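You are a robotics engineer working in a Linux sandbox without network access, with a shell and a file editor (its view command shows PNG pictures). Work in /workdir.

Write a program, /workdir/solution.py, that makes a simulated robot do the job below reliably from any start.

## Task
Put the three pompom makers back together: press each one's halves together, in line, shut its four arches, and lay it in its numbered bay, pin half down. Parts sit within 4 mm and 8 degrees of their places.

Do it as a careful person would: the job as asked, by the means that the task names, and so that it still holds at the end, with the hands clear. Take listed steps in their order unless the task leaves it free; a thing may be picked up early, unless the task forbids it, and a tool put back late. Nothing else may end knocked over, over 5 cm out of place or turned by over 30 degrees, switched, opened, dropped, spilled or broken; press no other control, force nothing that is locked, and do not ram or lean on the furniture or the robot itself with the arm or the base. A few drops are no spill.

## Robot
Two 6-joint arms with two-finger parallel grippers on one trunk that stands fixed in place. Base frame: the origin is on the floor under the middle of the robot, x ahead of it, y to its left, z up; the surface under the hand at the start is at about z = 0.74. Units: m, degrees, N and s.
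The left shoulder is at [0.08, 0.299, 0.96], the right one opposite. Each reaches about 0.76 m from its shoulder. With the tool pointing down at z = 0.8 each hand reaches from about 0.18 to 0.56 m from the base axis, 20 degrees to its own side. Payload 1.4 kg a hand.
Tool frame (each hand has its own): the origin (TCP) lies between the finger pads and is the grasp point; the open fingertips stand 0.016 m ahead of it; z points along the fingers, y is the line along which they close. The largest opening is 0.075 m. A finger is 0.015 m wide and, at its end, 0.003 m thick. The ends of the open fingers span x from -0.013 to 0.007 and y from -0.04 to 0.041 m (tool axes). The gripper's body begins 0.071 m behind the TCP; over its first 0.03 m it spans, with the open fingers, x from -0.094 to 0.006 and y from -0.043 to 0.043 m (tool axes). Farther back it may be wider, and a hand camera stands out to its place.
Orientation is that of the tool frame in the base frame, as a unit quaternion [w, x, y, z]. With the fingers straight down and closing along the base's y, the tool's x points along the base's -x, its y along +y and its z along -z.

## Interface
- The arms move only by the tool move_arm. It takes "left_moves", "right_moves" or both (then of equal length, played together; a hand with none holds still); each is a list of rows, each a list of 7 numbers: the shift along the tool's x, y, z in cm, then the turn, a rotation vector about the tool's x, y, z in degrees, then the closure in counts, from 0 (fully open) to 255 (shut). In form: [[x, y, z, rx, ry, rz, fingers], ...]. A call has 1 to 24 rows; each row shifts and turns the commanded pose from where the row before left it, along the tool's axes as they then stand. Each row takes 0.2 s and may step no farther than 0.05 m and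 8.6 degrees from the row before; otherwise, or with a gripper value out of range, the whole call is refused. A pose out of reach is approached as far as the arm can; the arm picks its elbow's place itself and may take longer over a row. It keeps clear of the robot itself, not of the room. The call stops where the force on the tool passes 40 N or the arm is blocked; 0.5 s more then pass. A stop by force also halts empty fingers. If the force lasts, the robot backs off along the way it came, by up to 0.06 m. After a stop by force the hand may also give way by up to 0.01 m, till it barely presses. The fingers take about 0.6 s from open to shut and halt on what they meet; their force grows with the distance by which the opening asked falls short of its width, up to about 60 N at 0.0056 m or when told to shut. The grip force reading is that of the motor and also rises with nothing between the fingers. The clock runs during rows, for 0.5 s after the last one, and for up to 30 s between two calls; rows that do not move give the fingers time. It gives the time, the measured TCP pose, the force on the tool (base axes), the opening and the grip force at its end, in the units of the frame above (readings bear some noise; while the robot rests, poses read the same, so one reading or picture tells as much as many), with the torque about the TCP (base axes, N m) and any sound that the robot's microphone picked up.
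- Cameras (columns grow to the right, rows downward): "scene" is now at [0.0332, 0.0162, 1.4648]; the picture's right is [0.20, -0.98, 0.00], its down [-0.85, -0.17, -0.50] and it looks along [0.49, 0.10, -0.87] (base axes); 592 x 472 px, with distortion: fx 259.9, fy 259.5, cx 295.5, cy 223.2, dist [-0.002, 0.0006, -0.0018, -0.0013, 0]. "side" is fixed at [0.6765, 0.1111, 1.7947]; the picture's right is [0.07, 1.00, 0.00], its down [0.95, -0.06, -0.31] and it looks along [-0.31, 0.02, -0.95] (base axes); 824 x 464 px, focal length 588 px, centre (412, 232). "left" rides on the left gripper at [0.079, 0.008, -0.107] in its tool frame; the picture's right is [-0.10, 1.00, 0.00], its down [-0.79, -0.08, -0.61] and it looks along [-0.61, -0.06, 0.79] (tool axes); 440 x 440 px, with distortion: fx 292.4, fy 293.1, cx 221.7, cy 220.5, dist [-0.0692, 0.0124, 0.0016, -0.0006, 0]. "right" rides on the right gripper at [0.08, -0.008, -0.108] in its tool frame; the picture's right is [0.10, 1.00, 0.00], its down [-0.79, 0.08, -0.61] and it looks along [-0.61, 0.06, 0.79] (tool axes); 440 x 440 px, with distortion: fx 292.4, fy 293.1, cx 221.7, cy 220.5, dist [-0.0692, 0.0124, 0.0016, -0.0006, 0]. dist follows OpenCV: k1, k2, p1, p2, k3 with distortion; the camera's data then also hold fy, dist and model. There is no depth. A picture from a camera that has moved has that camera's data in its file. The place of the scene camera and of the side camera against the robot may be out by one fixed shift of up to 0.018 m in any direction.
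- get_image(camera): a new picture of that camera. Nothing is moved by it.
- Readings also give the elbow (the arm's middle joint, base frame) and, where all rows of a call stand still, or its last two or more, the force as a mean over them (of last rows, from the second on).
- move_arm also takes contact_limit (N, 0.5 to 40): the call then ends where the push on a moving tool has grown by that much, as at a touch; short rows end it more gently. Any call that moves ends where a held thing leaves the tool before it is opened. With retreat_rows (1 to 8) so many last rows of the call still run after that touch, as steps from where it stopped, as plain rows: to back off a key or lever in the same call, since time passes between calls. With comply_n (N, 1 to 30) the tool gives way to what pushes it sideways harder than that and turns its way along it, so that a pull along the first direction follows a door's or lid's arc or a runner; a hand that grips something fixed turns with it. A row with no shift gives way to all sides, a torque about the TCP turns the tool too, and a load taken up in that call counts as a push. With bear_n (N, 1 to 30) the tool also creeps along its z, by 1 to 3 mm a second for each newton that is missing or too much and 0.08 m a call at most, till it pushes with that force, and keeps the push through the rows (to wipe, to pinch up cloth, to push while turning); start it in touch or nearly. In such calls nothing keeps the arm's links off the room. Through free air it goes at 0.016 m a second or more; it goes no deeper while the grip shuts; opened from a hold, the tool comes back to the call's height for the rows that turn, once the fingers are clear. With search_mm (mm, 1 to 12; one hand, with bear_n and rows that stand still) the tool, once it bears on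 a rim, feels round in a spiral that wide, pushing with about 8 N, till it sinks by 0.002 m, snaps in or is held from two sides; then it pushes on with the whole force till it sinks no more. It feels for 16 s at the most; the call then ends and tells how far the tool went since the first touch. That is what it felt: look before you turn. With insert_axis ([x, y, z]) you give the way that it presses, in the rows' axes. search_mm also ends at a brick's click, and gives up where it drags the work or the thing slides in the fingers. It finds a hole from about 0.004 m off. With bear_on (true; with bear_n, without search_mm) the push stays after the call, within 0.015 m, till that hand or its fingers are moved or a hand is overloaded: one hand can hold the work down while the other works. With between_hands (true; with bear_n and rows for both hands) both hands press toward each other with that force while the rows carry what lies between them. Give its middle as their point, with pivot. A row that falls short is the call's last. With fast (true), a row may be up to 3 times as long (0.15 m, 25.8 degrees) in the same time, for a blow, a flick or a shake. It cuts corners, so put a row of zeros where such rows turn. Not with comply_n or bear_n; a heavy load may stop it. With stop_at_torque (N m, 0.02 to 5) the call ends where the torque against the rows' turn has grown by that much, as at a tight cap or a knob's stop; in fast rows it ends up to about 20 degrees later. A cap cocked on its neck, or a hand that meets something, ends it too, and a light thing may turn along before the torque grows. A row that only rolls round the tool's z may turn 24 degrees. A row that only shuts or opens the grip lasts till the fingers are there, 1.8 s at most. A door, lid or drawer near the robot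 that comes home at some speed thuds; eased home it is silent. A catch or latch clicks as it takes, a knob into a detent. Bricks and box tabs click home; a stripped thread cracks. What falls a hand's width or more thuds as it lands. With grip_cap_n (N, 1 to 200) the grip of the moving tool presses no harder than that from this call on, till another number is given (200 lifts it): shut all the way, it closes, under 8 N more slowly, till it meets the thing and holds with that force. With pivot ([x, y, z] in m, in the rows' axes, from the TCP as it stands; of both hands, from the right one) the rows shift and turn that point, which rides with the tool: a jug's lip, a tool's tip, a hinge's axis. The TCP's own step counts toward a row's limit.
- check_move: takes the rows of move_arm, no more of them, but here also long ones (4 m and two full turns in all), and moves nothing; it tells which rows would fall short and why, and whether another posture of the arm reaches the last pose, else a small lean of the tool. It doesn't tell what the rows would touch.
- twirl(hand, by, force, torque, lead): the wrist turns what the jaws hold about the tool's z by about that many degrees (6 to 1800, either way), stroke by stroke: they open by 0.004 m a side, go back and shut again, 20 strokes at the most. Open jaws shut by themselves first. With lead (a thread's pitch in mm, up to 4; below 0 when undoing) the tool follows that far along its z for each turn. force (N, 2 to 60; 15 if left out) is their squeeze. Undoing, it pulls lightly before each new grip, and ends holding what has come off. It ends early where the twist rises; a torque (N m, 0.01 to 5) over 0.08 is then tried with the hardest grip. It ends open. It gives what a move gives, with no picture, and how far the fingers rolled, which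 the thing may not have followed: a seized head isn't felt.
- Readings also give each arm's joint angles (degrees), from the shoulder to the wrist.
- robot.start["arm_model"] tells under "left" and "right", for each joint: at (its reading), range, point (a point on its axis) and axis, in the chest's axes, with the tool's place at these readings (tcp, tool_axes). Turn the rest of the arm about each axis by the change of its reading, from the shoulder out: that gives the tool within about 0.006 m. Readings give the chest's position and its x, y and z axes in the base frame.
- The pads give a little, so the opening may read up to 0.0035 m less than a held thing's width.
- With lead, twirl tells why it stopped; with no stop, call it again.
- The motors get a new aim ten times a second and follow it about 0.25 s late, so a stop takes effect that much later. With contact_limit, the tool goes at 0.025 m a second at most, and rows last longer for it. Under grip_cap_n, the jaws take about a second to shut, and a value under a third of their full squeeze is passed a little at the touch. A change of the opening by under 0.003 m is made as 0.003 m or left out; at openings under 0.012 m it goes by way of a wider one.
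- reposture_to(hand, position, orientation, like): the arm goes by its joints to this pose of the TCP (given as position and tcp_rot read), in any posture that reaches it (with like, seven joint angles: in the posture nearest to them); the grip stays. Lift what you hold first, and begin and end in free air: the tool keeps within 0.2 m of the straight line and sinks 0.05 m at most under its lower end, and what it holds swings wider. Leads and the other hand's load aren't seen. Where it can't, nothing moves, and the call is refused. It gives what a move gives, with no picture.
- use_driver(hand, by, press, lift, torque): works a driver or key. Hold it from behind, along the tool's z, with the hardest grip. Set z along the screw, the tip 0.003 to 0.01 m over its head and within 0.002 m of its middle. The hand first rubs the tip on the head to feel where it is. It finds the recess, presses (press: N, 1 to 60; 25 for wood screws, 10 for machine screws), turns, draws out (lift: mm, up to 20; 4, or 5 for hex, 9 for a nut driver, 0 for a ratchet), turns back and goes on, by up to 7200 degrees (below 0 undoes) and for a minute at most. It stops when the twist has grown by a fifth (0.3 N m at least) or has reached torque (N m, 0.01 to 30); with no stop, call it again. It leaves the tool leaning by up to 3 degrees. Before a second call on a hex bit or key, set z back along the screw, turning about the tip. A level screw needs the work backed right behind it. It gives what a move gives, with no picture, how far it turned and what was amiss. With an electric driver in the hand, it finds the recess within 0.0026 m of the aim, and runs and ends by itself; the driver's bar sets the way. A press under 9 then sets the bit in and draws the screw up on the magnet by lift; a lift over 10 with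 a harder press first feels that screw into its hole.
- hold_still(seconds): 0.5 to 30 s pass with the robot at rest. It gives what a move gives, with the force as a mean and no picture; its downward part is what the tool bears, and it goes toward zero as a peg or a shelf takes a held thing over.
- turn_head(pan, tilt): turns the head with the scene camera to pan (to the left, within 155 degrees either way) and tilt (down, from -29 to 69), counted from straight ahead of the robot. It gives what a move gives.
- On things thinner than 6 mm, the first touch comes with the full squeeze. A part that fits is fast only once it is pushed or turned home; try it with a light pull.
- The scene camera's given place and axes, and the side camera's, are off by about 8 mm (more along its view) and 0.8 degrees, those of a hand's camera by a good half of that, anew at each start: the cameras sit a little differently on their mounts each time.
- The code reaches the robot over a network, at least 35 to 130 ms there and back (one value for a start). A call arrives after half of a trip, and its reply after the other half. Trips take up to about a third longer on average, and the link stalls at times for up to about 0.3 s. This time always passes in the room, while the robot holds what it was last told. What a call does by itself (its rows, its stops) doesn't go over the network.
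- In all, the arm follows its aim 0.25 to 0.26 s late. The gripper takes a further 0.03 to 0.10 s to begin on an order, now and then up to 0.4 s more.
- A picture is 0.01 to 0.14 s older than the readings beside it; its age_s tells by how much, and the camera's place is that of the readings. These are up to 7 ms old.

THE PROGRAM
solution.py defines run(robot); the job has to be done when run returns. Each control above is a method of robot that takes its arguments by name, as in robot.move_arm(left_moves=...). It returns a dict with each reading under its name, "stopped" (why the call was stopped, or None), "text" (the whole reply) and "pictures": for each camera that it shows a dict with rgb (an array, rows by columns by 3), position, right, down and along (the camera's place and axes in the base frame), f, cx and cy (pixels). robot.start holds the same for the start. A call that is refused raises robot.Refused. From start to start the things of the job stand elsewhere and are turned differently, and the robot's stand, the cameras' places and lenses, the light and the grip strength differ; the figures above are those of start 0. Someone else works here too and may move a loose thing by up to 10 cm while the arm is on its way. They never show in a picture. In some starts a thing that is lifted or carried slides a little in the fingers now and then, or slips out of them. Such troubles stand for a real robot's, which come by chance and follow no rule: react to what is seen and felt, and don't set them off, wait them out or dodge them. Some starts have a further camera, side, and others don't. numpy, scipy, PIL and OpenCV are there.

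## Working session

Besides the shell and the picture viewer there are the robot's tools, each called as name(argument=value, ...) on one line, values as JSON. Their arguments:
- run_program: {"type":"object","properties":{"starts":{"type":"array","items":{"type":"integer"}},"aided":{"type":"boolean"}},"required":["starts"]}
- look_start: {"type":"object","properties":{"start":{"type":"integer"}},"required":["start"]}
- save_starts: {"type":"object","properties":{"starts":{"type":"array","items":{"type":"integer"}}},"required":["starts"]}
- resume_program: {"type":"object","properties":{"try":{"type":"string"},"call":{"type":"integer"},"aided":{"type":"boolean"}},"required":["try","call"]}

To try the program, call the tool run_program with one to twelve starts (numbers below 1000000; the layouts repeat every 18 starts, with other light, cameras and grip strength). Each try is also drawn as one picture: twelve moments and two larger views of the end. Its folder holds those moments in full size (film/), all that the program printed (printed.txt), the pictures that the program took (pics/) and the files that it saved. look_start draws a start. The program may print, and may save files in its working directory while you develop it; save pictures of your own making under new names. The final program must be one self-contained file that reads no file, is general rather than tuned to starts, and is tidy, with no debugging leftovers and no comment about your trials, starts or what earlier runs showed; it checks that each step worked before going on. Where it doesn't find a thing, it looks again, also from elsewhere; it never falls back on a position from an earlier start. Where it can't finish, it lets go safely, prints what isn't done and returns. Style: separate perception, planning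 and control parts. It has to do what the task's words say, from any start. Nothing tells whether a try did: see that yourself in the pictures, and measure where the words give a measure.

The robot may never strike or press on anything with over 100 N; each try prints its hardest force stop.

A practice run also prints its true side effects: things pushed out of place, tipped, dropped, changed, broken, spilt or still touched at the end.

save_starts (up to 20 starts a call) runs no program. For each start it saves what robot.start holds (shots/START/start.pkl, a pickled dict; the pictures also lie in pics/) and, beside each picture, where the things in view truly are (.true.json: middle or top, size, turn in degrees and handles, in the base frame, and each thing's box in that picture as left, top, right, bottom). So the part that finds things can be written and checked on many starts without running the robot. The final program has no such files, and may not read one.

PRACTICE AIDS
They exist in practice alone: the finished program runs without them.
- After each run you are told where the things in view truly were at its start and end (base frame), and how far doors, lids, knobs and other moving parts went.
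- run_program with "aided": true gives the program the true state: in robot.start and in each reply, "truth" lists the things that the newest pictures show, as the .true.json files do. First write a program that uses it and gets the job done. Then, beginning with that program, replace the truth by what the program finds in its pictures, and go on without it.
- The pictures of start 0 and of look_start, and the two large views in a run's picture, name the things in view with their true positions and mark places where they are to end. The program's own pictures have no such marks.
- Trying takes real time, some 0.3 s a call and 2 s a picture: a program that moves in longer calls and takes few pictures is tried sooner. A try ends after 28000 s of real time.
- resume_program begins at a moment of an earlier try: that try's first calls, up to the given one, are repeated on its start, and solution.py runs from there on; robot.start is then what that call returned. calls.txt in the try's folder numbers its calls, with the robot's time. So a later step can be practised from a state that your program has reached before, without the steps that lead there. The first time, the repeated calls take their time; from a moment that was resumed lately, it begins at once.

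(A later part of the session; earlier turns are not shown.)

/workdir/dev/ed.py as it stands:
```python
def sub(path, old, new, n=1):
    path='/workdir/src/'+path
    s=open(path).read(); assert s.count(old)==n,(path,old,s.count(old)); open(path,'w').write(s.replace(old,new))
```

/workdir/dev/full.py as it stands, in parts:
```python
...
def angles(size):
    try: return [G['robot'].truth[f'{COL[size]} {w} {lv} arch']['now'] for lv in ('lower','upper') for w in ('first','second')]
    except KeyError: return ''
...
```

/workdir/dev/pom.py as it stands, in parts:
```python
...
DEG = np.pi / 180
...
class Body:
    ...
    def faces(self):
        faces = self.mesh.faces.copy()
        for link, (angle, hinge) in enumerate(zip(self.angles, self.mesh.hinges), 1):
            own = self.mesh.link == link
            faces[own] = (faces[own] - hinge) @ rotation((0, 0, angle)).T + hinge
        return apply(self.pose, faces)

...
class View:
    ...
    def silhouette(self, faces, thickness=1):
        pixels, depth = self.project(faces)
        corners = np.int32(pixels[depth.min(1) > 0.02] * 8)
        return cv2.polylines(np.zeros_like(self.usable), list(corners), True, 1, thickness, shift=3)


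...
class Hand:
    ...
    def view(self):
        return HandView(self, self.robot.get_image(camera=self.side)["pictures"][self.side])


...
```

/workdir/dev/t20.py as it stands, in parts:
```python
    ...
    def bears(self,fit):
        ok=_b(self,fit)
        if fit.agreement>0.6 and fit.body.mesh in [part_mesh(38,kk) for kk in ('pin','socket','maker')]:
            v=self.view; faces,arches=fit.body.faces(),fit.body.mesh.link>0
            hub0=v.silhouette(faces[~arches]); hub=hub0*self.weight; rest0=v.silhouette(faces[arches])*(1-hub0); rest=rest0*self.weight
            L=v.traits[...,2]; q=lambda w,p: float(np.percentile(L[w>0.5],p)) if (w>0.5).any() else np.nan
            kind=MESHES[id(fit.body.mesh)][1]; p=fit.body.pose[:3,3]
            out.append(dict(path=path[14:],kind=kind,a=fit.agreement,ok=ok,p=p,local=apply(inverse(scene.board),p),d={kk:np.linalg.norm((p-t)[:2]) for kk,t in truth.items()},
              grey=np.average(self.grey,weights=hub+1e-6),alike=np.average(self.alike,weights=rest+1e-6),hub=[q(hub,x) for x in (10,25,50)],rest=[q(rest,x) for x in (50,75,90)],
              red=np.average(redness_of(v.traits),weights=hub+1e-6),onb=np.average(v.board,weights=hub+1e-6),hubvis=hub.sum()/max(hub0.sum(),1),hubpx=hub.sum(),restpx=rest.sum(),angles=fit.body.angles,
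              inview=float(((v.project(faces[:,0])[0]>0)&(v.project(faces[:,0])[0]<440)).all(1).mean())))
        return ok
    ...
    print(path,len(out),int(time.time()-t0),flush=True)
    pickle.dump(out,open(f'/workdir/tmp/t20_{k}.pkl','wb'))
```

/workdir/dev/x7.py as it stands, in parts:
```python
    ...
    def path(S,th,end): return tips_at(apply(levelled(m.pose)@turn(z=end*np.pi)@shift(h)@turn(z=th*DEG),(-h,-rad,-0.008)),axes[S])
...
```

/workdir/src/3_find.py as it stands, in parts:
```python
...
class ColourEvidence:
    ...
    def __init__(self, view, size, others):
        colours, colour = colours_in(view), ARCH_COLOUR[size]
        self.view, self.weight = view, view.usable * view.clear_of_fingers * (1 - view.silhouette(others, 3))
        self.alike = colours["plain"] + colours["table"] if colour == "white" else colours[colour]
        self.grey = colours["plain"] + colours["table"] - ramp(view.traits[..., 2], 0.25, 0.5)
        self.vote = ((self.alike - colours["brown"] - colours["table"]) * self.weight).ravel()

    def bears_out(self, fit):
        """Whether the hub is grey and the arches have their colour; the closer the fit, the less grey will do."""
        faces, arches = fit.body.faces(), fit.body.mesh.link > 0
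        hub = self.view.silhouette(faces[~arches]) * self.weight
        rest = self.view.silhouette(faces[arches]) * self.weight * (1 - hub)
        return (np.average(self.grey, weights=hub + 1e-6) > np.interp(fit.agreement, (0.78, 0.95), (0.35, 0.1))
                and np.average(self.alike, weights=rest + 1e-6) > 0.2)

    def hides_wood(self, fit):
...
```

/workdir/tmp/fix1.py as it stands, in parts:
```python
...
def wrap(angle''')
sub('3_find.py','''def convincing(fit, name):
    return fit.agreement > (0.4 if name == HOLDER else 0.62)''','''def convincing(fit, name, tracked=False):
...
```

```bash
cd /workdir; export OMP_NUM_THREADS=1; cat > dev/t22.py <<'E'
import sys; sys.path.insert(0,'/workdir/dev')
from t21 import *
To=[r for r in T if r['ok']]
print(len(To),len(Fo))
for nm,f in {'h50<.1':lambda r:r['hub'][2]<0.1,'h50<.15':lambda r:r['hub'][2]<0.15,'h50<.2':lambda r:r['hub'][2]<0.2,'h25<0':lambda r:r['hub'][1]<0.0,'h25<0.05':lambda r:r['hub'][1]<0.05,
  'c2>.3':lambda r:r['rest'][2]-r['hub'][2]>0.3,'c2>.35':lambda r:r['rest'][2]-r['hub'][2]>0.35,'c2>.4':lambda r:r['rest'][2]-r['hub'][2]>0.4,
  'c3>.25':lambda r:r['rest'][1]-r['hub'][2]>0.25,'c3>.3':lambda r:r['rest'][1]-r['hub'][2]>0.3,
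  'h50<.15&c3>.25':lambda r:r['hub'][2]<0.15 and r['rest'][1]-r['hub'][2]>0.25,
  'h50<.15&c2>.3':lambda r:r['hub'][2]<0.15 and r['rest'][2]-r['hub'][2]>0.3}.items():
    print(nm,sum(map(f,To)),sum(map(f,Fo)), 'lost:',[(r['path'][:17],r['kind'][0],round(r['a'],2)) for r in To if not f(r)][:5])
f=lambda r:r['hub'][2]<0.15 and r['rest'][2]-r['hub'][2]>0.3
for r in sorted(filter(f,Fo),key=lambda r:-r['a']): print(r['path'][:17],r['kind'][0],f"a{r['a']:.2f}",r['local'][:2],f"g{r['grey']:.2f} onb{r['onb']:.1f} red{r['red']:.2f} c{r['c']:.2f}",np.array(r['hub']),np.array(r['rest']),f"vis{r['hubvis']:.1f} in{r['inview']:.1f}",(r['angles']*57.3).round(),{k:round(v,3) for k,v in r['d'].items()})
print(np.percentile([r['hub'][2] for r in To],(50,80,90,95,98,100)))
E
python dev/t22.py | tail -n +13
```

```text
112 114
h50<.1 111 19 lost: [('034_start164/c509', 'm', 0.84)]
h50<.15 111 26 lost: [('034_start164/c509', 'm', 0.84)]
h50<.2 111 42 lost: [('034_start164/c509', 'm', 0.84)]
h25<0 111 49 lost: [('034_start164/c509', 'm', 0.84)]
h25<0.05 112 51 lost: []
c2>.3 110 24 lost: [('034_start164/c351', 'm', 0.75), ('034_start164/c509', 'm', 0.84)]
c2>.35 110 14 lost: [('034_start164/c351', 'm', 0.75), ('034_start164/c509', 'm', 0.84)]
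c2>.4 109 9 lost: [('034_start164/c351', 'm', 0.75), ('034_start164/c351', 'm', 0.85), ('034_start164/c509', 'm', 0.84)]
c3>.25 110 16 lost: [('034_start164/c351', 'm', 0.75), ('034_start164/c509', 'm', 0.84)]
c3>.3 109 12 lost: [('034_start164/c351', 'm', 0.75), ('034_start164/c351', 'm', 0.85), ('034_start164/c509', 'm', 0.84)]
h50<.15&c3>.25 110 7 lost: [('034_start164/c351', 'm', 0.75), ('034_start164/c509', 'm', 0.84)]
h50<.15&c2>.3 110 14 lost: [('034_start164/c351', 'm', 0.75), ('034_start164/c509', 'm', 0.84)]
041_start108/c156 p a0.82 [0.18 0.11] g0.87 onb0.0 red0.23 c0.59 [-0.39 -0.23  0.08] [0.27 0.36 0.41] vis1.0 in0.7 [170.   8.] {'pin': np.float64(0.29), 'socket': np.float64(0.655)}
035_start172/c023 p a0.82 [-0.04 -0.41] g0.39 onb1.0 red-0.16 c0.29 [-0.27 -0.17 -0.07] [0.06 0.12 0.26] vis1.0 in1.0 [ -3. 172.] {'pin': np.float64(0.536), 'socket': np.float64(0.052)}
035_start175/c022 p a0.80 [-0.04 -0.39] g0.43 onb1.0 red-0.20 c0.36 [-0.13 -0.06  0.09] [0.06 0.3  0.4 ] vis1.0 in1.0 [173.  -2.] {'pin': np.float64(0.504), 'socket': np.float64(0.055)}
038_start130/c023 p a0.78 [ 0.01 -0.35] g0.49 onb1.0 red-0.19 c0.24 [-0.14 -0.09 -0.02] [0.03 0.14 0.3 ] vis1.0 in1.0 [ -2. 168.] {'pin': np.float64(0.577), 'socket': np.float64(0.07)}
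037_start111/c024 s a0.71 [ 0.05 -0.43] g0.41 onb0.8 red-0.19 c0.57 [-0.19 -0.07  0.06] [0.34 0.5  0.61] vis1.0 in1.0 [-2.  1.] {'pin': np.float64(0.471), 'socket': np.float64(0.048)}
034_start164/c351 p a0.70 [0.16 0.1 ] g0.47 onb1.0 red-0.15 c0.44 [-0.07 -0.03  0.01] [0.14 0.41 0.49] vis1.0 in1.0 [170.  80.] {'pin': np.float64(0.044), 'socket': np.float64(0.044)}
034_start168/c018 p a0.70 [-0.09 -0.33] g0.40 onb1.0 red-0.19 c0.33 [-0.22 -0.12  0.13] [0.02 0.21 0.45] vis1.0 in1.0 [-3. -6.] {'pin': np.float64(0.488), 'socket': np.float64(0.057)}
035_start107/c022 s a0.69 [-0.03 -0.39] g0.51 onb1.0 red-0.20 c0.37 [-0.09 -0.03  0.08] [0.06 0.34 0.46] vis1.0 in1.0 [  3. -12.] {'pin': np.float64(0.482), 'socket': np.float64(0.054)}
037_start111/c024 m a0.69 [ 0.04 -0.43] g0.48 onb0.8 red-0.21 c0.25 [-0.18 -0.07  0.04] [0.02 0.17 0.35] vis1.0 in1.0 [171.  -3. 172.   2.] {'pin': np.float64(0.468), 'socket': np.float64(0.041)}
034_start164/c351 s a0.69 [0.16 0.1 ] g0.43 onb1.0 red-0.09 c0.58 [-0.38 -0.17 -0.05] [0.17 0.42 0.49] vis0.4 in1.0 [170.  74.] {'pin': np.float64(0.046), 'socket': np.float64(0.046)}
034_start164/c351 m a0.68 [0.16 0.09] g0.38 onb1.0 red-0.10 c0.41 [-0.08 -0.03  0.07] [0.18 0.37 0.46] vis0.5 in1.0 [ 29.  27. 170. 164.] {'pin': np.float64(0.042), 'socket': np.float64(0.042)}
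037_start170/c023 s a0.66 [-0.07 -0.4 ] g0.41 onb1.0 red-0.17 c0.29 [-0.14 -0.02  0.12] [0.02 0.27 0.46] vis1.0 in1.0 [ -2. -11.] {'pin': np.float64(0.82), 'socket': np.float64(0.057)}
037_start159/c023 m a0.63 [-0.06 -0.42] g0.36 onb1.0 red-0.15 c0.21 [-0.24 -0.16 -0.05] [0.   0.05 0.32] vis1.0 in1.0 [-0. -3. -2. -3.] {'pin': np.float64(0.467), 'socket': np.float64(0.06)}
034_start166/c019 p a0.62 [-0.01 -0.34] g0.53 onb1.0 red-0.20 c0.40 [-0.3  -0.19 -0.1 ] [0.02 0.2  0.35] vis1.0 in1.0 [117. 173.] {'pin': np.float64(0.571), 'socket': np.float64(0.049)}
[-0.08 -0.03 -0.01  0.02  0.07  0.2 ]
```

```bash
cd /workdir; export OMP_NUM_THREADS=1; cat > tmp/e.py <<'E'
import sys; sys.path.insert(0,'/workdir/dev')
from ed import sub
sub('3_find.py','''        self.view, self.weight = view, view.usable * view.clear_of_fingers * (1 - view.silhouette(others, 3))
        self.alike = colours["plain"] + colours["table"] if colour == "white" else colours[colour]
''','''        self.view, self.weight = view, view.usable * view.clear_of_fingers * (1 - view.silhouette(others, 3))
        self.white = colour == "white"
        self.alike = colours["plain"] + colours["table"] if self.white else colours[colour]
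''')
sub('3_find.py','''        hub = self.view.silhouette(faces[~arches]) * self.weight
        rest = self.view.silhouette(faces[arches]) * self.weight * (1 - hub)
        return (np.average(self.grey, weights=hub + 1e-6) > np.interp(fit.agreement, (0.78, 0.95), (0.35, 0.1))
                and np.average(self.alike, weights=rest + 1e-6) > 0.2)
''','''        hub, arms = (self.view.silhouette(faces[chosen]) * self.weight for chosen in (~arches, arches))
        if self.white and not self.view.board[hub + arms > 0].all() and not self.stands_out(hub > arms, arms > hub):
            return False
        return (np.average(self.grey, weights=hub + 1e-6) > np.interp(fit.agreement, (0.78, 0.95), (0.35, 0.1))
                and np.average(self.alike, weights=arms * (1 - hub) + 1e-6) > 0.2)

    def stands_out(self, hub, arms):
        """Whether the hub is dark beside the arches; against the pale table, nothing else tells a white part."""
        light = self.view.traits[..., 2]
        return hub.any() and arms.any() and np.median(light[hub]) < min(0.15, np.percentile(light[arms], 75) - 0.25)
''')
E
python tmp/e.py; python dev/build.py
sed -e 's/L=v.traits\[...,2\]; q=/L=v.traits[...,2]; ARM=v.silhouette(faces[arches]); q=/' -e "s/hub=\[q(hub,x) for x in (10,25,50)\]/hub=[q(hub*(1-ARM),x) for x in (10,25,50)],allb=bool(v.board[(hub+rest)>0].all())/" -e 's#tmp/t20_#tmp/t23_#' dev/t20.py > dev/t23.py
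(timeout 560 python dev/t23.py 0 2 > tmp/t23_0.txt 2>&1 &) ; timeout 560 python dev/t23.py 1 2 > tmp/t23_1.txt 2>&1; tail -n 2 tmp/t23_?.txt
```

```text
==> tmp/t23_0.txt <==
/workdir/runs/038_start119/c022_search_parts.pkl 495 500
/workdir/runs/038_start127/c023_search_parts.pkl 526 530

==> tmp/t23_1.txt <==
/workdir/runs/038_start158/c023_search_parts.pkl 533 532
/workdir/runs/038_start158/c376_search_parts.pkl 562 558
```

```bash
cd /workdir; export OMP_NUM_THREADS=1; sed 's/t20_/t23_/' dev/t21.py > dev/t24.py; python dev/t24.py | cut -c1-170
```

```text
1121 123 494 56 14
a      T [0.72 0.73 0.78 0.87 0.96 0.97 0.98] F [0.62 0.62 0.64 0.74 0.82 0.84 0.87]
grey   T [0.03 0.09 0.21 0.65 0.84 0.98 0.99] F [0.33 0.35 0.38 0.46 0.54 0.64 0.75]
h10    T [-0.65 -0.53 -0.49 -0.27 -0.08 -0.02  0.01] F [-0.63 -0.51 -0.34 -0.22  0.    0.02  0.04]
h25    T [-0.45 -0.41 -0.37 -0.16 -0.04  0.13  0.52] F [-0.46 -0.4  -0.26 -0.14  0.02  0.06  0.06]
h50    T [-0.3  -0.3  -0.26 -0.1   0.    0.4   0.6 ] F [-0.2  -0.19 -0.17 -0.08  0.11  0.16  0.21]
r75    T [0.26 0.31 0.34 0.54 0.74 0.78 0.81] F [-0.02  0.03  0.05  0.21  0.56  0.61  0.64]
c      T [0.09 0.36 0.48 0.66 1.11 1.15 1.2 ] F [0.03 0.09 0.21 0.39 0.55 0.64 0.78]
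c2     T [0.03 0.22 0.5  0.67 1.04 1.08 1.12] F [0.05 0.22 0.33 0.45 0.56 0.61 0.77]
red    T [-0.3  -0.3  -0.28 -0.24 -0.14 -0.04 -0.03] F [-0.33 -0.26 -0.23 -0.2  -0.17 -0.11 -0.09]
vis    T [0.13 0.51 0.99 1.   1.   1.   1.  ] F [0.35 0.47 0.97 1.   1.   1.   1.  ]
inview T [0.61 0.87 1.   1.   1.   1.   1.  ] F [1. 1. 1. 1. 1. 1. 1.]
041_start174/c091 m a0.87 [0.17 0.11] g0.57 onb0.0 red-0.20 c0.51 [0.04 0.06 0.14] [0.52 0.57 0.6 ] vis1.0 in1.0 [159.  12. 161.   5.]
041_start139/c089 p a0.84 [-0.05 -0.39] g0.42 onb1.0 red-0.23 c0.59 [-0.34 -0.28 -0.18] [0.03 0.31 0.41] vis1.0 in1.0 [179.  -3.]
037_start157/c022 p a0.83 [-0.06 -0.38] g0.42 onb1.0 red-0.21 c0.50 [-0.3  -0.24 -0.17] [-0.    0.27  0.38] vis1.0 in1.0 [177.  -3.]
041_start174/c131 m a0.82 [0.17 0.11] g0.65 onb0.0 red-0.18 c0.55 [0.02 0.04 0.11] [0.54 0.59 0.61] vis1.0 in1.0 [169.  -2. 170.  -1.]
035_start107/c022 p a0.82 [-0.04 -0.39] g0.48 onb1.0 red-0.21 c0.22 [-0.26 -0.17 -0.13] [0.02 0.05 0.3 ] vis1.0 in1.0 [171.  -2.]
035_start172/c023 p a0.82 [-0.04 -0.41] g0.39 onb1.0 red-0.16 c0.37 [-0.33 -0.25 -0.15] [0.06 0.12 0.26] vis1.0 in1.0 [ -3. 172.]
034_start169/c019 p a0.82 [ 0.18 -0.18] g0.37 onb0.7 red-0.22 c0.41 [-0.    0.01  0.06] [0.36 0.42 0.49] vis1.0 in1.0 [169.  -0.]
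037_start156/c023 p a0.81 [ 0.01 -0.43] g0.35 onb1.0 red-0.17 c0.25 [-0.23 -0.16 -0.1 ] [0.02 0.08 0.32] vis1.0 in1.0 [170.  -2.]
034_start169/c019 p a0.80 [ 0.18 -0.18] g0.38 onb0.7 red-0.22 c0.41 [-0.    0.01  0.08] [0.36 0.42 0.5 ] vis1.0 in1.0 [169.   0.]
037_start158/c132 p a0.80 [ 0.15 -0.2 ] g0.33 onb0.6 red-0.22 c0.52 [0.01 0.03 0.09] [0.48 0.54 0.57] vis1.0 in1.0 [169.  -4.]
034_start169/c019 p a0.80 [ 0.01 -0.33] g0.48 onb1.0 red-0.21 c0.48 [-0.26 -0.18 -0.09] [0.06 0.3  0.44] vis1.0 in1.0 [177.  -8.]
035_start175/c022 p a0.80 [-0.04 -0.39] g0.43 onb1.0 red-0.20 c0.43 [-0.19 -0.13 -0.09] [0.06 0.3  0.4 ] vis1.0 in1.0 [173.  -2.]
034_start166/c019 p a0.80 [ 0.02 -0.34] g0.43 onb1.0 red-0.17 c0.25 [-0.24 -0.17 -0.12] [0.02 0.08 0.23] vis1.0 in1.0 [ -2. 169.]
035_start128/c024 m a0.79 [0.19 0.16] g0.51 onb0.7 red-0.25 c0.55 [0.02 0.06 0.15] [0.49 0.61 0.67] vis0.5 in1.0 [167.  -1. 154.  -4.]
037_start158/c023 p a0.79 [-0.02 -0.37] g0.49 onb1.0 red-0.21 c0.28 [-0.29 -0.22 -0.11] [0.03 0.06 0.34] vis1.0 in1.0 [185.  -9.]
034_start163/c019 p a0.79 [-0.03 -0.08] g0.53 onb1.0 red-0.19 c0.22 [-0.15 -0.09 -0.07] [0.03 0.13 0.26] vis1.0 in1.0 [  0. 169.]
038_start130/c023 p a0.78 [ 0.01 -0.35] g0.49 onb1.0 red-0.19 c0.28 [-0.17 -0.14 -0.08] [0.03 0.14 0.3 ] vis1.0 in1.0 [ -2. 168.]
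035_start175/c022 p a0.78 [-0.03 -0.39] g0.57 onb1.0 red-0.23 c0.39 [-0.22 -0.15 -0.07] [0.02 0.24 0.33] vis1.0 in1.0 [172.  -4.]
038_start158/c023 p a0.78 [-0.02 -0.37] g0.47 onb1.0 red-0.20 c0.23 [-0.27 -0.17 -0.11] [0.04 0.06 0.32] vis1.0 in1.0 [183.  -9.]
038_start131/c025 s a0.78 [ 0.11 -0.41] g0.38 onb0.9 red-0.18 c0.78 [-0.16 -0.14 -0.1 ] [0.54 0.64 0.67] vis1.0 in1.0 [  3. 166.]
041_start174/c131 m a0.77 [0.18 0.11] g0.62 onb0.0 red-0.19 c0.54 [0.02 0.04 0.1 ] [0.51 0.58 0.6 ] vis1.0 in1.0 [170.  21. 172.  17.]
037_start158/c023 p a0.77 [-0.03 -0.37] g0.51 onb1.0 red-0.21 c0.45 [-0.51 -0.4  -0.17] [0.04 0.05 0.3 ] vis1.0 in1.0 [182.  -9.]
034_start166/c019 p a0.76 [ 0.01 -0.34] g0.45 onb1.0 red-0.20 c0.27 [-0.29 -0.21 -0.04] [0.03 0.05 0.27] vis1.0 in1.0 [ -2. 170.]
038_start130/c023 p a0.76 [ 0.01 -0.35] g0.47 onb1.0 red-0.18 c0.31 [-0.33 -0.27 -0.18] [0.01 0.04 0.18] vis1.0 in1.0 [ -5. 170.]
038_start131/c025 p a0.76 [ 0.12 -0.4 ] g0.41 onb1.0 red-0.17 c0.03 [-0.17 -0.05  0.04] [-0.07 -0.02  0.08] vis1.0 in1.0 [181.  -4.]
035_start128/c024 p a0.75 [0.19 0.16] g0.48 onb0.6 red-0.25 c0.54 [0.01 0.06 0.15] [0.49 0.61 0.67] vis0.9 in1.0 [156.  -4.]
038_start158/c023 p a0.75 [-0.03 -0.37] g0.47 onb1.0 red-0.21 c0.44 [-0.5  -0.39 -0.19] [0.04 0.05 0.31] vis1.0 in1.0 [181.  -9.]
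037_start159/c023 p a0.74 [-0.07 -0.41] g0.45 onb1.0 red-0.19 c0.31 [-0.26 -0.22 -0.13] [-0.01  0.09  0.34] vis1.0 in1.0 [-5. -4.]
035_start107/c022 p a0.74 [-0.03 -0.4 ] g0.50 onb1.0 red-0.22 c0.20 [-0.25 -0.16 -0.09] [0.   0.03 0.26] vis1.0 in1.0 [171.  -3.]
038_start131/c025 p a0.73 [ 0.   -0.35] g0.45 onb1.0 red-0.20 c0.34 [-0.3  -0.21 -0.13] [0.01 0.14 0.32] vis1.0 in1.0 [-5. -4.]
038_start119/c022 p a0.73 [ 0.16 -0.15] g0.43 onb0.8 red-0.21 c0.44 [-0.01  0.01  0.04] [0.33 0.46 0.55] vis1.0 in1.0 [172.   2.]
038_start119/c022 p a0.72 [-0.   -0.38] g0.49 onb1.0 red-0.27 c0.43 [-0.23 -0.16 -0.09] [0.01 0.27 0.44] vis1.0 in1.0 [-1. -4.]
034_start169/c019 p a0.72 [ 0.01 -0.33] g0.51 onb1.0 red-0.21 c0.30 [-0.23 -0.18 -0.13] [0.01 0.12 0.39] vis1.0 in1.0 [ 1. -4.]
037_start159/c023 p a0.71 [-0.07 -0.41] g0.36 onb1.0 red-0.19 c0.35 [-0.31 -0.16 -0.12] [-0.03  0.19  0.37] vis1.0 in1.0 [-5. -6.]
037_start111/c024 s a0.71 [ 0.05 -0.43] g0.41 onb0.8 red-0.19 c0.52 [-0.05 -0.02  0.09] [0.34 0.5  0.61] vis1.0 in1.0 [-2.  1.]
034_start162/c019 p a0.71 [-0.1  -0.25] g0.39 onb1.0 red-0.19 c0.37 [-0.38 -0.3  -0.19] [0.03 0.07 0.28] vis1.0 in1.0 [-4. -3.]
034_start164/c351 p a0.70 [0.16 0.1 ] g0.47 onb1.0 red-0.15 c0.45 [-0.09 -0.04  0.  ] [0.14 0.41 0.49] vis1.0 in1.0 [170.  80.]
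034_start169/c019 s a0.70 [ 0.01 -0.33] g0.50 onb1.0 red-0.21 c0.25 [-0.04 -0.03  0.06] [-0.03  0.22  0.38] vis1.0 in1.0 [ -1. -10.]
034_start168/c018 p a0.70 [-0.09 -0.33] g0.40 onb1.0 red-0.19 c0.44 [-0.28 -0.23 -0.16] [0.02 0.21 0.45] vis1.0 in1.0 [-3. -6.]
041_start139/c089 s a0.70 [-0.04 -0.39] g0.44 onb1.0 red-0.23 c0.65 [-0.42 -0.25 -0.1 ] [0.18 0.4  0.51] vis1.0 in1.0 [  0. -11.]

037_start158/c023 s a0.79 False [ 0.   -0.42] g0.18 onb0.3 red-0.28 c0.09 [0.01 0.52 0.6 ] [0.36 0.61 0.63] vis1.0 in1.0 [116. 170.]
038_start158/c023 s a0.78 False [ 0.01 -0.43] g0.21 onb0.3 red-0.28 c0.32 [-0.04  0.3   0.59] [0.37 0.62 0.64] vis1.0 in1.0 [116. 170.]
034_start164/c351 m a0.75 True [0.12 0.08] g0.37 onb1.0 red-0.12 c0.36 [-0.41 -0.1   0.1 ] [0.04 0.26 0.38] vis0.9 in1.0 [ -3. 171.  15. 171.]
034_start169/c019 s a0.83 False [ 0.03 -0.38] g0.13 onb1.0 red-0.04 c0.37 [-0.06 -0.03  0.  ] [0.18 0.34 0.43] vis1.0 in1.0 [112. 170.]
038_start119/c022 s a0.84 False [-0.   -0.44] g0.18 onb0.4 red-0.26 c0.39 [-0.02  0.01  0.23] [0.29 0.41 0.48] vis1.0 in1.0 [112.  20.]
038_start158/c023 s a0.72 True [-0.02 -0.43] g0.74 onb0.4 red-0.25 c0.40 [-0.17 -0.07 -0.05] [0.19 0.32 0.43] vis1.0 in0.9 [126.  -6.]
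034_start163/c019 s a0.89 True [-0.07 -0.04] g0.67 onb1.0 red-0.24 c0.44 [-0.28 -0.13 -0.05] [0.14 0.3  0.39] vis1.0 in1.0 [166. 171.]
037_start158/c023 s a0.74 True [-0.02 -0.43] g0.76 onb0.3 red-0.25 c0.44 [-0.2  -0.1  -0.08] [0.19 0.34 0.42] vis1.0 in0.9 [127.  -6.]
038_start119/c022 s a0.77 False [ 0.02 -0.43] g0.18 onb0.9 red-0.07 c0.44 [-0.05 -0.03 -0.01] [0.26 0.41 0.49] vis1.0 in1.0 [108.  22.]
041_start139/c089 s a0.84 True [-0.09 -0.42] g0.73 onb1.0 red-0.26 c0.44 [-0.2  -0.13 -0.08] [0.02 0.31 0.46] vis1.0 in1.0 [170. 128.]
037_start111/c024 s a0.87 True [-0.01 -0.43] g0.78 onb0.8 red-0.26 c0.48 [-0.2  -0.12 -0.07] [0.24 0.35 0.42] vis1.0 in1.0 [163. 163.]
038_start131/c025 s a0.73 True [ 0.06 -0.37] g0.50 onb1.0 red-0.17 c0.48 [-0.17 -0.12 -0.08] [0.21 0.35 0.45] vis1.0 in1.0 [158. 131.]
035_start172/c023 s a0.88 True [-0.09 -0.39] g0.69 onb1.0 red-0.24 c0.48 [-0.3  -0.1  -0.03] [0.16 0.38 0.5 ] vis1.0 in1.0 [166. 170.]
037_start111/c024 s a0.89 True [-0.01 -0.43] g0.77 onb0.8 red-0.25 c0.48 [-0.22 -0.12 -0.07] [0.25 0.36 0.43] vis1.0 in1.0 [170. 166.]
```

```bash
cd /workdir; export OMP_NUM_THREADS=1; cat > dev/t25.py <<'E'
import sys; sys.path.insert(0,'/workdir/dev')
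from t24 import *
def show(r): print(r['path'][:17],r['kind'][0],f"a{r['a']:.2f}",r['ok'],r['local'][:2],f"g{r['grey']:.2f} onb{r['onb']:.1f}",np.array(r['hub']),np.array(r['rest']),(r['angles']*57.3).round())
print('true off');[show(r) for r in sorted(T,key=lambda r:-r['hub'][2]) if not r['allb']][:0]
print('false strip');[show(r) for r in sorted(F,key=lambda r:r['hub'][2])[:] if not r['allb'] and r['ok']]
E
python dev/t25.py | tail -n +13 | awk 'NR<=32 || /false/ {print; if(/false/) f=1; next} f{print}' | cut -c1-150
```

```text
true off
037_start158/c023 s a0.79 False [ 0.   -0.42] g0.18 onb0.3 [0.01 0.52 0.6 ] [0.36 0.61 0.63] [116. 170.]
038_start158/c023 s a0.78 False [ 0.01 -0.43] g0.21 onb0.3 [-0.04  0.3   0.59] [0.37 0.62 0.64] [116. 170.]
038_start122/c023 s a0.82 False [ 0.02 -0.43] g0.17 onb0.4 [-0.06  0.21  0.53] [0.53 0.71 0.73] [116. 170.]
038_start119/c022 s a0.84 False [-0.   -0.44] g0.18 onb0.4 [-0.02  0.01  0.23] [0.29 0.41 0.48] [112.  20.]
034_start164/c051 s a0.73 True [ 0.01 -0.43] g0.69 onb0.3 [-0.13 -0.06  0.07] [0.46 0.61 0.71] [147.  -4.]
034_start164/c051 s a0.87 True [ 0.01 -0.43] g0.85 onb0.2 [-0.08 -0.04  0.01] [0.45 0.62 0.73] [166. 175.]
034_start164/c051 s a0.86 True [ 0.01 -0.43] g0.85 onb0.2 [-0.07 -0.04  0.01] [0.45 0.63 0.74] [166. 175.]
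038_start122/c023 s a0.86 True [-0.01 -0.44] g0.75 onb0.4 [-0.1  -0.04  0.01] [0.42 0.53 0.71] [164. 177.]
038_start122/c023 s a0.87 True [-0.01 -0.44] g0.75 onb0.4 [-0.1  -0.04  0.  ] [0.43 0.54 0.72] [166. 175.]
038_start119/c022 s a0.77 False [ 0.02 -0.43] g0.18 onb0.9 [-0.05 -0.03 -0.01] [0.26 0.41 0.49] [108.  22.]
035_start128/c024 s a0.85 True [-0.01 -0.45] g0.80 onb0.3 [-0.06 -0.04 -0.02] [0.51 0.68 0.79] [165. 173.]
035_start128/c024 s a0.85 True [-0.01 -0.46] g0.80 onb0.3 [-0.06 -0.04 -0.02] [0.52 0.69 0.79] [166. 173.]
037_start158/c023 s a0.87 True [-0.02 -0.43] g0.88 onb0.2 [-0.15 -0.06 -0.03] [0.32 0.42 0.47] [166. 171.]
041_start136/c086 s a0.79 True [-0.1  -0.55] g0.92 onb0.0 [-0.11 -0.09 -0.03] [0.45 0.57 0.65] [166. 176.]
038_start119/c022 s a0.88 True [-0.01 -0.44] g0.79 onb0.7 [-0.2  -0.09 -0.03] [0.44 0.57 0.64] [170. 166.]
038_start158/c023 s a0.89 True [-0.02 -0.43] g0.87 onb0.3 [-0.15 -0.06 -0.03] [0.33 0.43 0.5 ] [165. 171.]
038_start158/c023 s a0.72 True [-0.02 -0.43] g0.74 onb0.4 [-0.17 -0.07 -0.05] [0.19 0.32 0.43] [126.  -6.]
038_start122/c023 s a0.80 False [ 0.02 -0.42] g0.22 onb0.8 [-0.11 -0.08 -0.05] [0.49 0.67 0.7 ] [110. 170.]
037_start170/c023 s a0.86 True [-0.05 -0.45] g0.85 onb0.4 [-0.19 -0.09 -0.05] [0.34 0.45 0.54] [171. 166.]
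037_start156/c023 s a0.84 True [-0.04 -0.44] g0.80 onb0.6 [-0.21 -0.11 -0.06] [0.27 0.4  0.47] [165. 173.]
037_start156/c023 s a0.84 True [-0.04 -0.44] g0.79 onb0.6 [-0.23 -0.12 -0.06] [0.27 0.4  0.47] [165. 173.]
041_start139/c089 s a0.78 True [-0.09 -0.42] g0.74 onb1.0 [-0.19 -0.12 -0.06] [0.29 0.4  0.49] [169. 160.]
034_start164/c051 s a0.87 True [ 0.02 -0.41] g0.23 onb1.0 [-0.21 -0.16 -0.07] [0.48 0.57 0.64] [118. 119.]
037_start111/c024 s a0.89 True [-0.   -0.43] g0.79 onb0.8 [-0.21 -0.12 -0.07] [0.27 0.36 0.43] [170. 166.]
037_start111/c024 s a0.87 True [-0.01 -0.43] g0.78 onb0.8 [-0.2  -0.12 -0.07] [0.24 0.35 0.42] [163. 163.]
037_start111/c024 s a0.89 True [-0.01 -0.43] g0.77 onb0.8 [-0.22 -0.12 -0.07] [0.25 0.36 0.43] [170. 166.]
034_start169/c019 s a0.84 True [ 0.   -0.39] g0.67 onb1.0 [-0.32 -0.15 -0.07] [0.37 0.48 0.57] [170. 115.]
035_start123/c022 s a0.86 True [-0.01 -0.45] g0.77 onb0.9 [-0.21 -0.13 -0.07] [0.35 0.47 0.56] [166. 173.]
035_start123/c022 s a0.86 True [-0.01 -0.45] g0.77 onb0.9 [-0.21 -0.13 -0.07] [0.35 0.48 0.56] [166. 173.]
034_start169/c019 s a0.83 True [-0.   -0.39] g0.69 onb1.0 [-0.36 -0.17 -0.07] [0.25 0.38 0.46] [168. 124.]
041_start132/c089 s a0.81 True [-0.16 -0.38] g0.78 onb0.7 [-0.21 -0.13 -0.07] [0.37 0.55 0.63] [169. 165.]
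false strip
041_start174/c131 m a0.77 True [0.18 0.11] g0.62 onb0.0 [0.02 0.04 0.1 ] [0.51 0.58 0.6 ] [170.  21. 172.  17.]
041_start174/c131 m a0.82 True [0.17 0.11] g0.65 onb0.0 [0.02 0.04 0.11] [0.54 0.59 0.61] [169.  -2. 170.  -1.]
041_start174/c091 m a0.87 True [0.17 0.11] g0.57 onb0.0 [0.04 0.06 0.14] [0.52 0.57 0.6 ] [159.  12. 161.   5.]
034_start169/c019 p a0.82 True [ 0.18 -0.18] g0.37 onb0.7 [-0.    0.01  0.06] [0.36 0.42 0.49] [169.  -0.]
034_start169/c019 p a0.80 True [ 0.18 -0.18] g0.38 onb0.7 [-0.    0.01  0.08] [0.36 0.42 0.5 ] [169.   0.]
038_start131/c025 s a0.78 True [ 0.11 -0.41] g0.38 onb0.9 [-0.16 -0.14 -0.1 ] [0.54 0.64 0.67] [  3. 166.]
038_start119/c022 p a0.73 True [ 0.16 -0.15] g0.43 onb0.8 [-0.01  0.01  0.04] [0.33 0.46 0.55] [172.   2.]
037_start158/c132 p a0.80 True [ 0.15 -0.2 ] g0.33 onb0.6 [0.01 0.03 0.09] [0.48 0.54 0.57] [169.  -4.]
037_start111/c024 s a0.71 True [ 0.05 -0.43] g0.41 onb0.8 [-0.05 -0.02  0.09] [0.34 0.5  0.61] [-2.  1.]
035_start128/c024 p a0.75 True [0.19 0.16] g0.48 onb0.6 [0.01 0.06 0.15] [0.49 0.61 0.67] [156.  -4.]
035_start128/c024 m a0.79 True [0.19 0.16] g0.51 onb0.7 [0.02 0.06 0.15] [0.49 0.61 0.67] [167.  -1. 154.  -4.]
```

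```bash
cd /workdir; export OMP_NUM_THREADS=1; cat > dev/t25.py <<'E'
import sys; sys.path.insert(0,'/workdir/dev')
from t24 import *
def show(r): print(r['path'][:17],r['kind'][0],f"a{r['a']:.2f}",r['ok'],r['local'][:2],f"g{r['grey']:.2f} onb{r['onb']:.1f}",np.array(r['hub']),np.array(r['rest']),(r['angles']*57.3).round())
old=lambda r: r['grey']>np.interp(r['a'],(0.78,0.95),(0.35,0.1)) and r['alike']>0.2
print('false, wide open');[show(r) for r in sorted(F,key=lambda r:-r['a']) if not r['allb'] and old(r) and r['angles'].min()>1.5]
print('true shut');[show(r) for r in R if r['true'] and r['a']>0.7 and r['angles'].min()<1.5]
print('false, shut');[show(r) for r in sorted(F,key=lambda r:r['hub'][1]) if not r['allb'] and old(r) and r['angles'].min()<1.5 and r['hub'][1]<0.04]
E
python dev/t25.py | tail -n +13 | cut -c1-150
```

```text
false, wide open
037_start158/c132 s a0.73 False [ 0.15 -0.2 ] g0.40 onb0.5 [0.15 0.32 0.37] [0.47 0.56 0.62] [110. 169.]
true shut
041_start132/c089 p a0.70 True [0.16 0.33] g0.37 onb0.9 [-0.31 -0.22 -0.12] [0.15 0.37 0.64] [-10. 142.]
034_start164/c019 s a0.87 False [ 0.01 -0.41] g0.11 onb1.0 [-0.17 -0.11 -0.01] [0.47 0.61 0.69] [  3. 118.]
034_start164/c051 s a0.73 True [ 0.01 -0.43] g0.69 onb0.3 [-0.13 -0.06  0.07] [0.46 0.61 0.71] [147.  -4.]
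034_start164/c351 m a0.75 True [0.12 0.08] g0.37 onb1.0 [-0.41 -0.1   0.1 ] [0.04 0.26 0.38] [ -3. 171.  15. 171.]
034_start164/c351 m a0.85 True [0.12 0.09] g0.48 onb1.0 [-0.32 -0.21 -0.11] [0.21 0.34 0.43] [-0. -1.  1. -3.]
037_start158/c023 s a0.74 True [-0.02 -0.43] g0.76 onb0.3 [-0.2  -0.1  -0.08] [0.19 0.34 0.42] [127.  -6.]
038_start119/c022 s a0.77 False [ 0.02 -0.43] g0.18 onb0.9 [-0.05 -0.03 -0.01] [0.26 0.41 0.49] [108.  22.]
038_start119/c022 s a0.84 False [-0.   -0.44] g0.18 onb0.4 [-0.02  0.01  0.23] [0.29 0.41 0.48] [112.  20.]
041_start108/c201 p a0.91 False [-0.07  0.02] g0.07 onb1.0 [-0.03 -0.01  0.  ] [0.28 0.71 0.76] [117.   6.]
041_start108/c201 p a0.93 False [-0.07  0.02] g0.05 onb1.0 [-0.01  0.01  0.01] [0.27 0.71 0.76] [115.   4.]
034_start164/c212 m a0.86 False [0.13 0.09] g0.21 onb1.0 [-0.34 -0.28 -0.23] [0.3  0.42 0.51] [-0. -1. -1. -2.]
034_start164/c509 m a0.84 True [0.12 0.09] g0.33 onb1.0 [-0.34 -0.3  -0.18] [0.24 0.36 0.44] [ 0.  1. -2. -0.]
038_start158/c023 s a0.72 True [-0.02 -0.43] g0.74 onb0.4 [-0.17 -0.07 -0.05] [0.19 0.32 0.43] [126.  -6.]
038_start158/c376 m a0.70 False [0.12 0.07] g0.41 onb0.8 [-0.17  0.11  0.26] [0.32 0.5  0.56] [169.  29. 172.   4.]
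038_start158/c376 m a0.74 True [0.09 0.08] g0.51 onb1.0 [-0.31 -0.22 -0.12] [0.19 0.3  0.47] [102.  -0.  91.   1.]
038_start158/c376 m a0.71 True [0.07 0.08] g0.53 onb1.0 [-0.29 -0.14 -0.08] [0.26 0.4  0.58] [125.   6. 167.   3.]
false, shut
041_start174/c131 m a0.77 True [0.18 0.11] g0.62 onb0.0 [0.02 0.04 0.1 ] [0.51 0.58 0.6 ] [170.  21. 172.  17.]
041_start174/c131 m a0.82 True [0.17 0.11] g0.65 onb0.0 [0.02 0.04 0.11] [0.54 0.59 0.61] [169.  -2. 170.  -1.]
034_start169/c019 p a0.82 True [ 0.18 -0.18] g0.37 onb0.7 [-0.    0.01  0.06] [0.36 0.42 0.49] [169.  -0.]
034_start169/c019 p a0.80 True [ 0.18 -0.18] g0.38 onb0.7 [-0.    0.01  0.08] [0.36 0.42 0.5 ] [169.   0.]
034_start166/c019 p a0.85 False [0.19 0.15] g0.50 onb0.7 [0.   0.02 0.16] [0.57 0.64 0.65] [170.  -1.]
038_start131/c025 s a0.78 True [ 0.11 -0.41] g0.38 onb0.9 [-0.16 -0.14 -0.1 ] [0.54 0.64 0.67] [  3. 166.]
037_start159/c023 m a0.63 False [-0.06 -0.42] g0.36 onb1.0 [-0.25 -0.08  0.1 ] [0.   0.05 0.32] [-0. -3. -2. -3.]
037_start111/c024 s a0.71 True [ 0.05 -0.43] g0.41 onb0.8 [-0.05 -0.02  0.09] [0.34 0.5  0.61] [-2.  1.]
038_start119/c022 p a0.73 True [ 0.16 -0.15] g0.43 onb0.8 [-0.01  0.01  0.04] [0.33 0.46 0.55] [172.   2.]
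037_start158/c132 p a0.80 True [ 0.15 -0.2 ] g0.33 onb0.6 [0.01 0.03 0.09] [0.48 0.54 0.57] [169.  -4.]
038_start158/c376 p a0.82 False [ 0.15 -0.17] g0.29 onb0.6 [-0.01  0.03  0.22] [0.44 0.49 0.51] [154.  -7.]
037_start157/c022 p a0.90 False [0.15 0.15] g0.36 onb0.7 [0.02 0.04 0.25] [0.43 0.55 0.58] [173.  -3.]
```

```bash
cd /workdir; export OMP_NUM_THREADS=1; cat > tmp/e.py <<'E'
import sys; sys.path.insert(0,'/workdir/dev')
from ed import sub
sub('3_find.py','''        if self.white and not self.view.board[hub + arms > 0].all() and not self.stands_out(hub > arms, arms > hub):
            return False
        return (np.average(self.grey, weights=hub + 1e-6) > np.interp(fit.agreement, (0.78, 0.95), (0.35, 0.1))
                and np.average(self.alike, weights=arms * (1 - hub) + 1e-6) > 0.2)

    def stands_out(self, hub, arms):
        """Whether the hub is dark beside the arches; against the pale table, nothing else tells a white part."""
        light = self.view.traits[..., 2]
        return hub.any() and arms.any() and np.median(light[hub]) < min(0.15, np.percentile(light[arms], 75) - 0.25)
''','''        # The pale table along the board's edge can pass for white arches that are shut, but it has no dark hub.
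        doubtful = self.white and fit.body.angles.min() < 90 * DEG and not self.view.board[hub + arms > 0].all()
        dark = np.average(self.view.traits[..., 2] < -0.04, weights=hub * (1 - arms) + 1e-9) > 0.25 and (hub > arms).any()
        return (np.average(self.grey, weights=hub + 1e-6) > np.interp(fit.agreement, (0.78, 0.95), (0.35, 0.1))
                and np.average(self.alike, weights=arms * (1 - hub) + 1e-6) > 0.2 and (dark or not doubtful))
''')
E
python tmp/e.py; python dev/build.py; awk 'length>130' dev/pom.py; python dev/t19.py runs/041_start108/c088_search_parts.pkl runs/041_start174/c091_search_parts.pkl runs/041_start174/c111_search_parts.pkl runs/041_start108/c156_search_parts.pkl
```

```text
runs/041_start108/c088_search_parts.pkl [('pin', 0.97, '(435.2,597.8,5.2 yaw 60.2 tilt 0.8)'), ('socket', 0.82, '(474.4,-463.5,1.1 yaw 102.9 tilt 5.3)')]
runs/041_start174/c091_search_parts.pkl [('pin', 0.65, '(567.4,-461.4,14.7 yaw 8.1 tilt 2.3)'), ('socket', 0.84, '(567.8,-457.6,-5.8 yaw 7.3 tilt 3.9)')]
runs/041_start174/c111_search_parts.pkl [('pin', 0.66, '(567.9,-460.4,18.2 yaw 8.9 tilt 2.0)'), ('socket', 0.82, '(566.4,-457.3,-5.4 yaw 6.1 tilt 5.3)')]
runs/041_start108/c156_search_parts.pkl [('pin', 0.95, '(341.5,69.7,13.4 yaw 109.7 tilt 0.8)'), ('pin', 0.95, '(341.6,69.7,13.3 yaw 109.7 tilt 0.8)'), ('socket', 0.82, '(343.5,70.1,1.3 yaw 107.0 tilt 8.4)'), ('pin', 0.95, '(341.5,69.7,13.4 yaw 109.7 tilt 0.8)'), ('socket', 0.82, '(343.6,70.1,1.3 yaw 106.9 tilt 8.7)')]
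```

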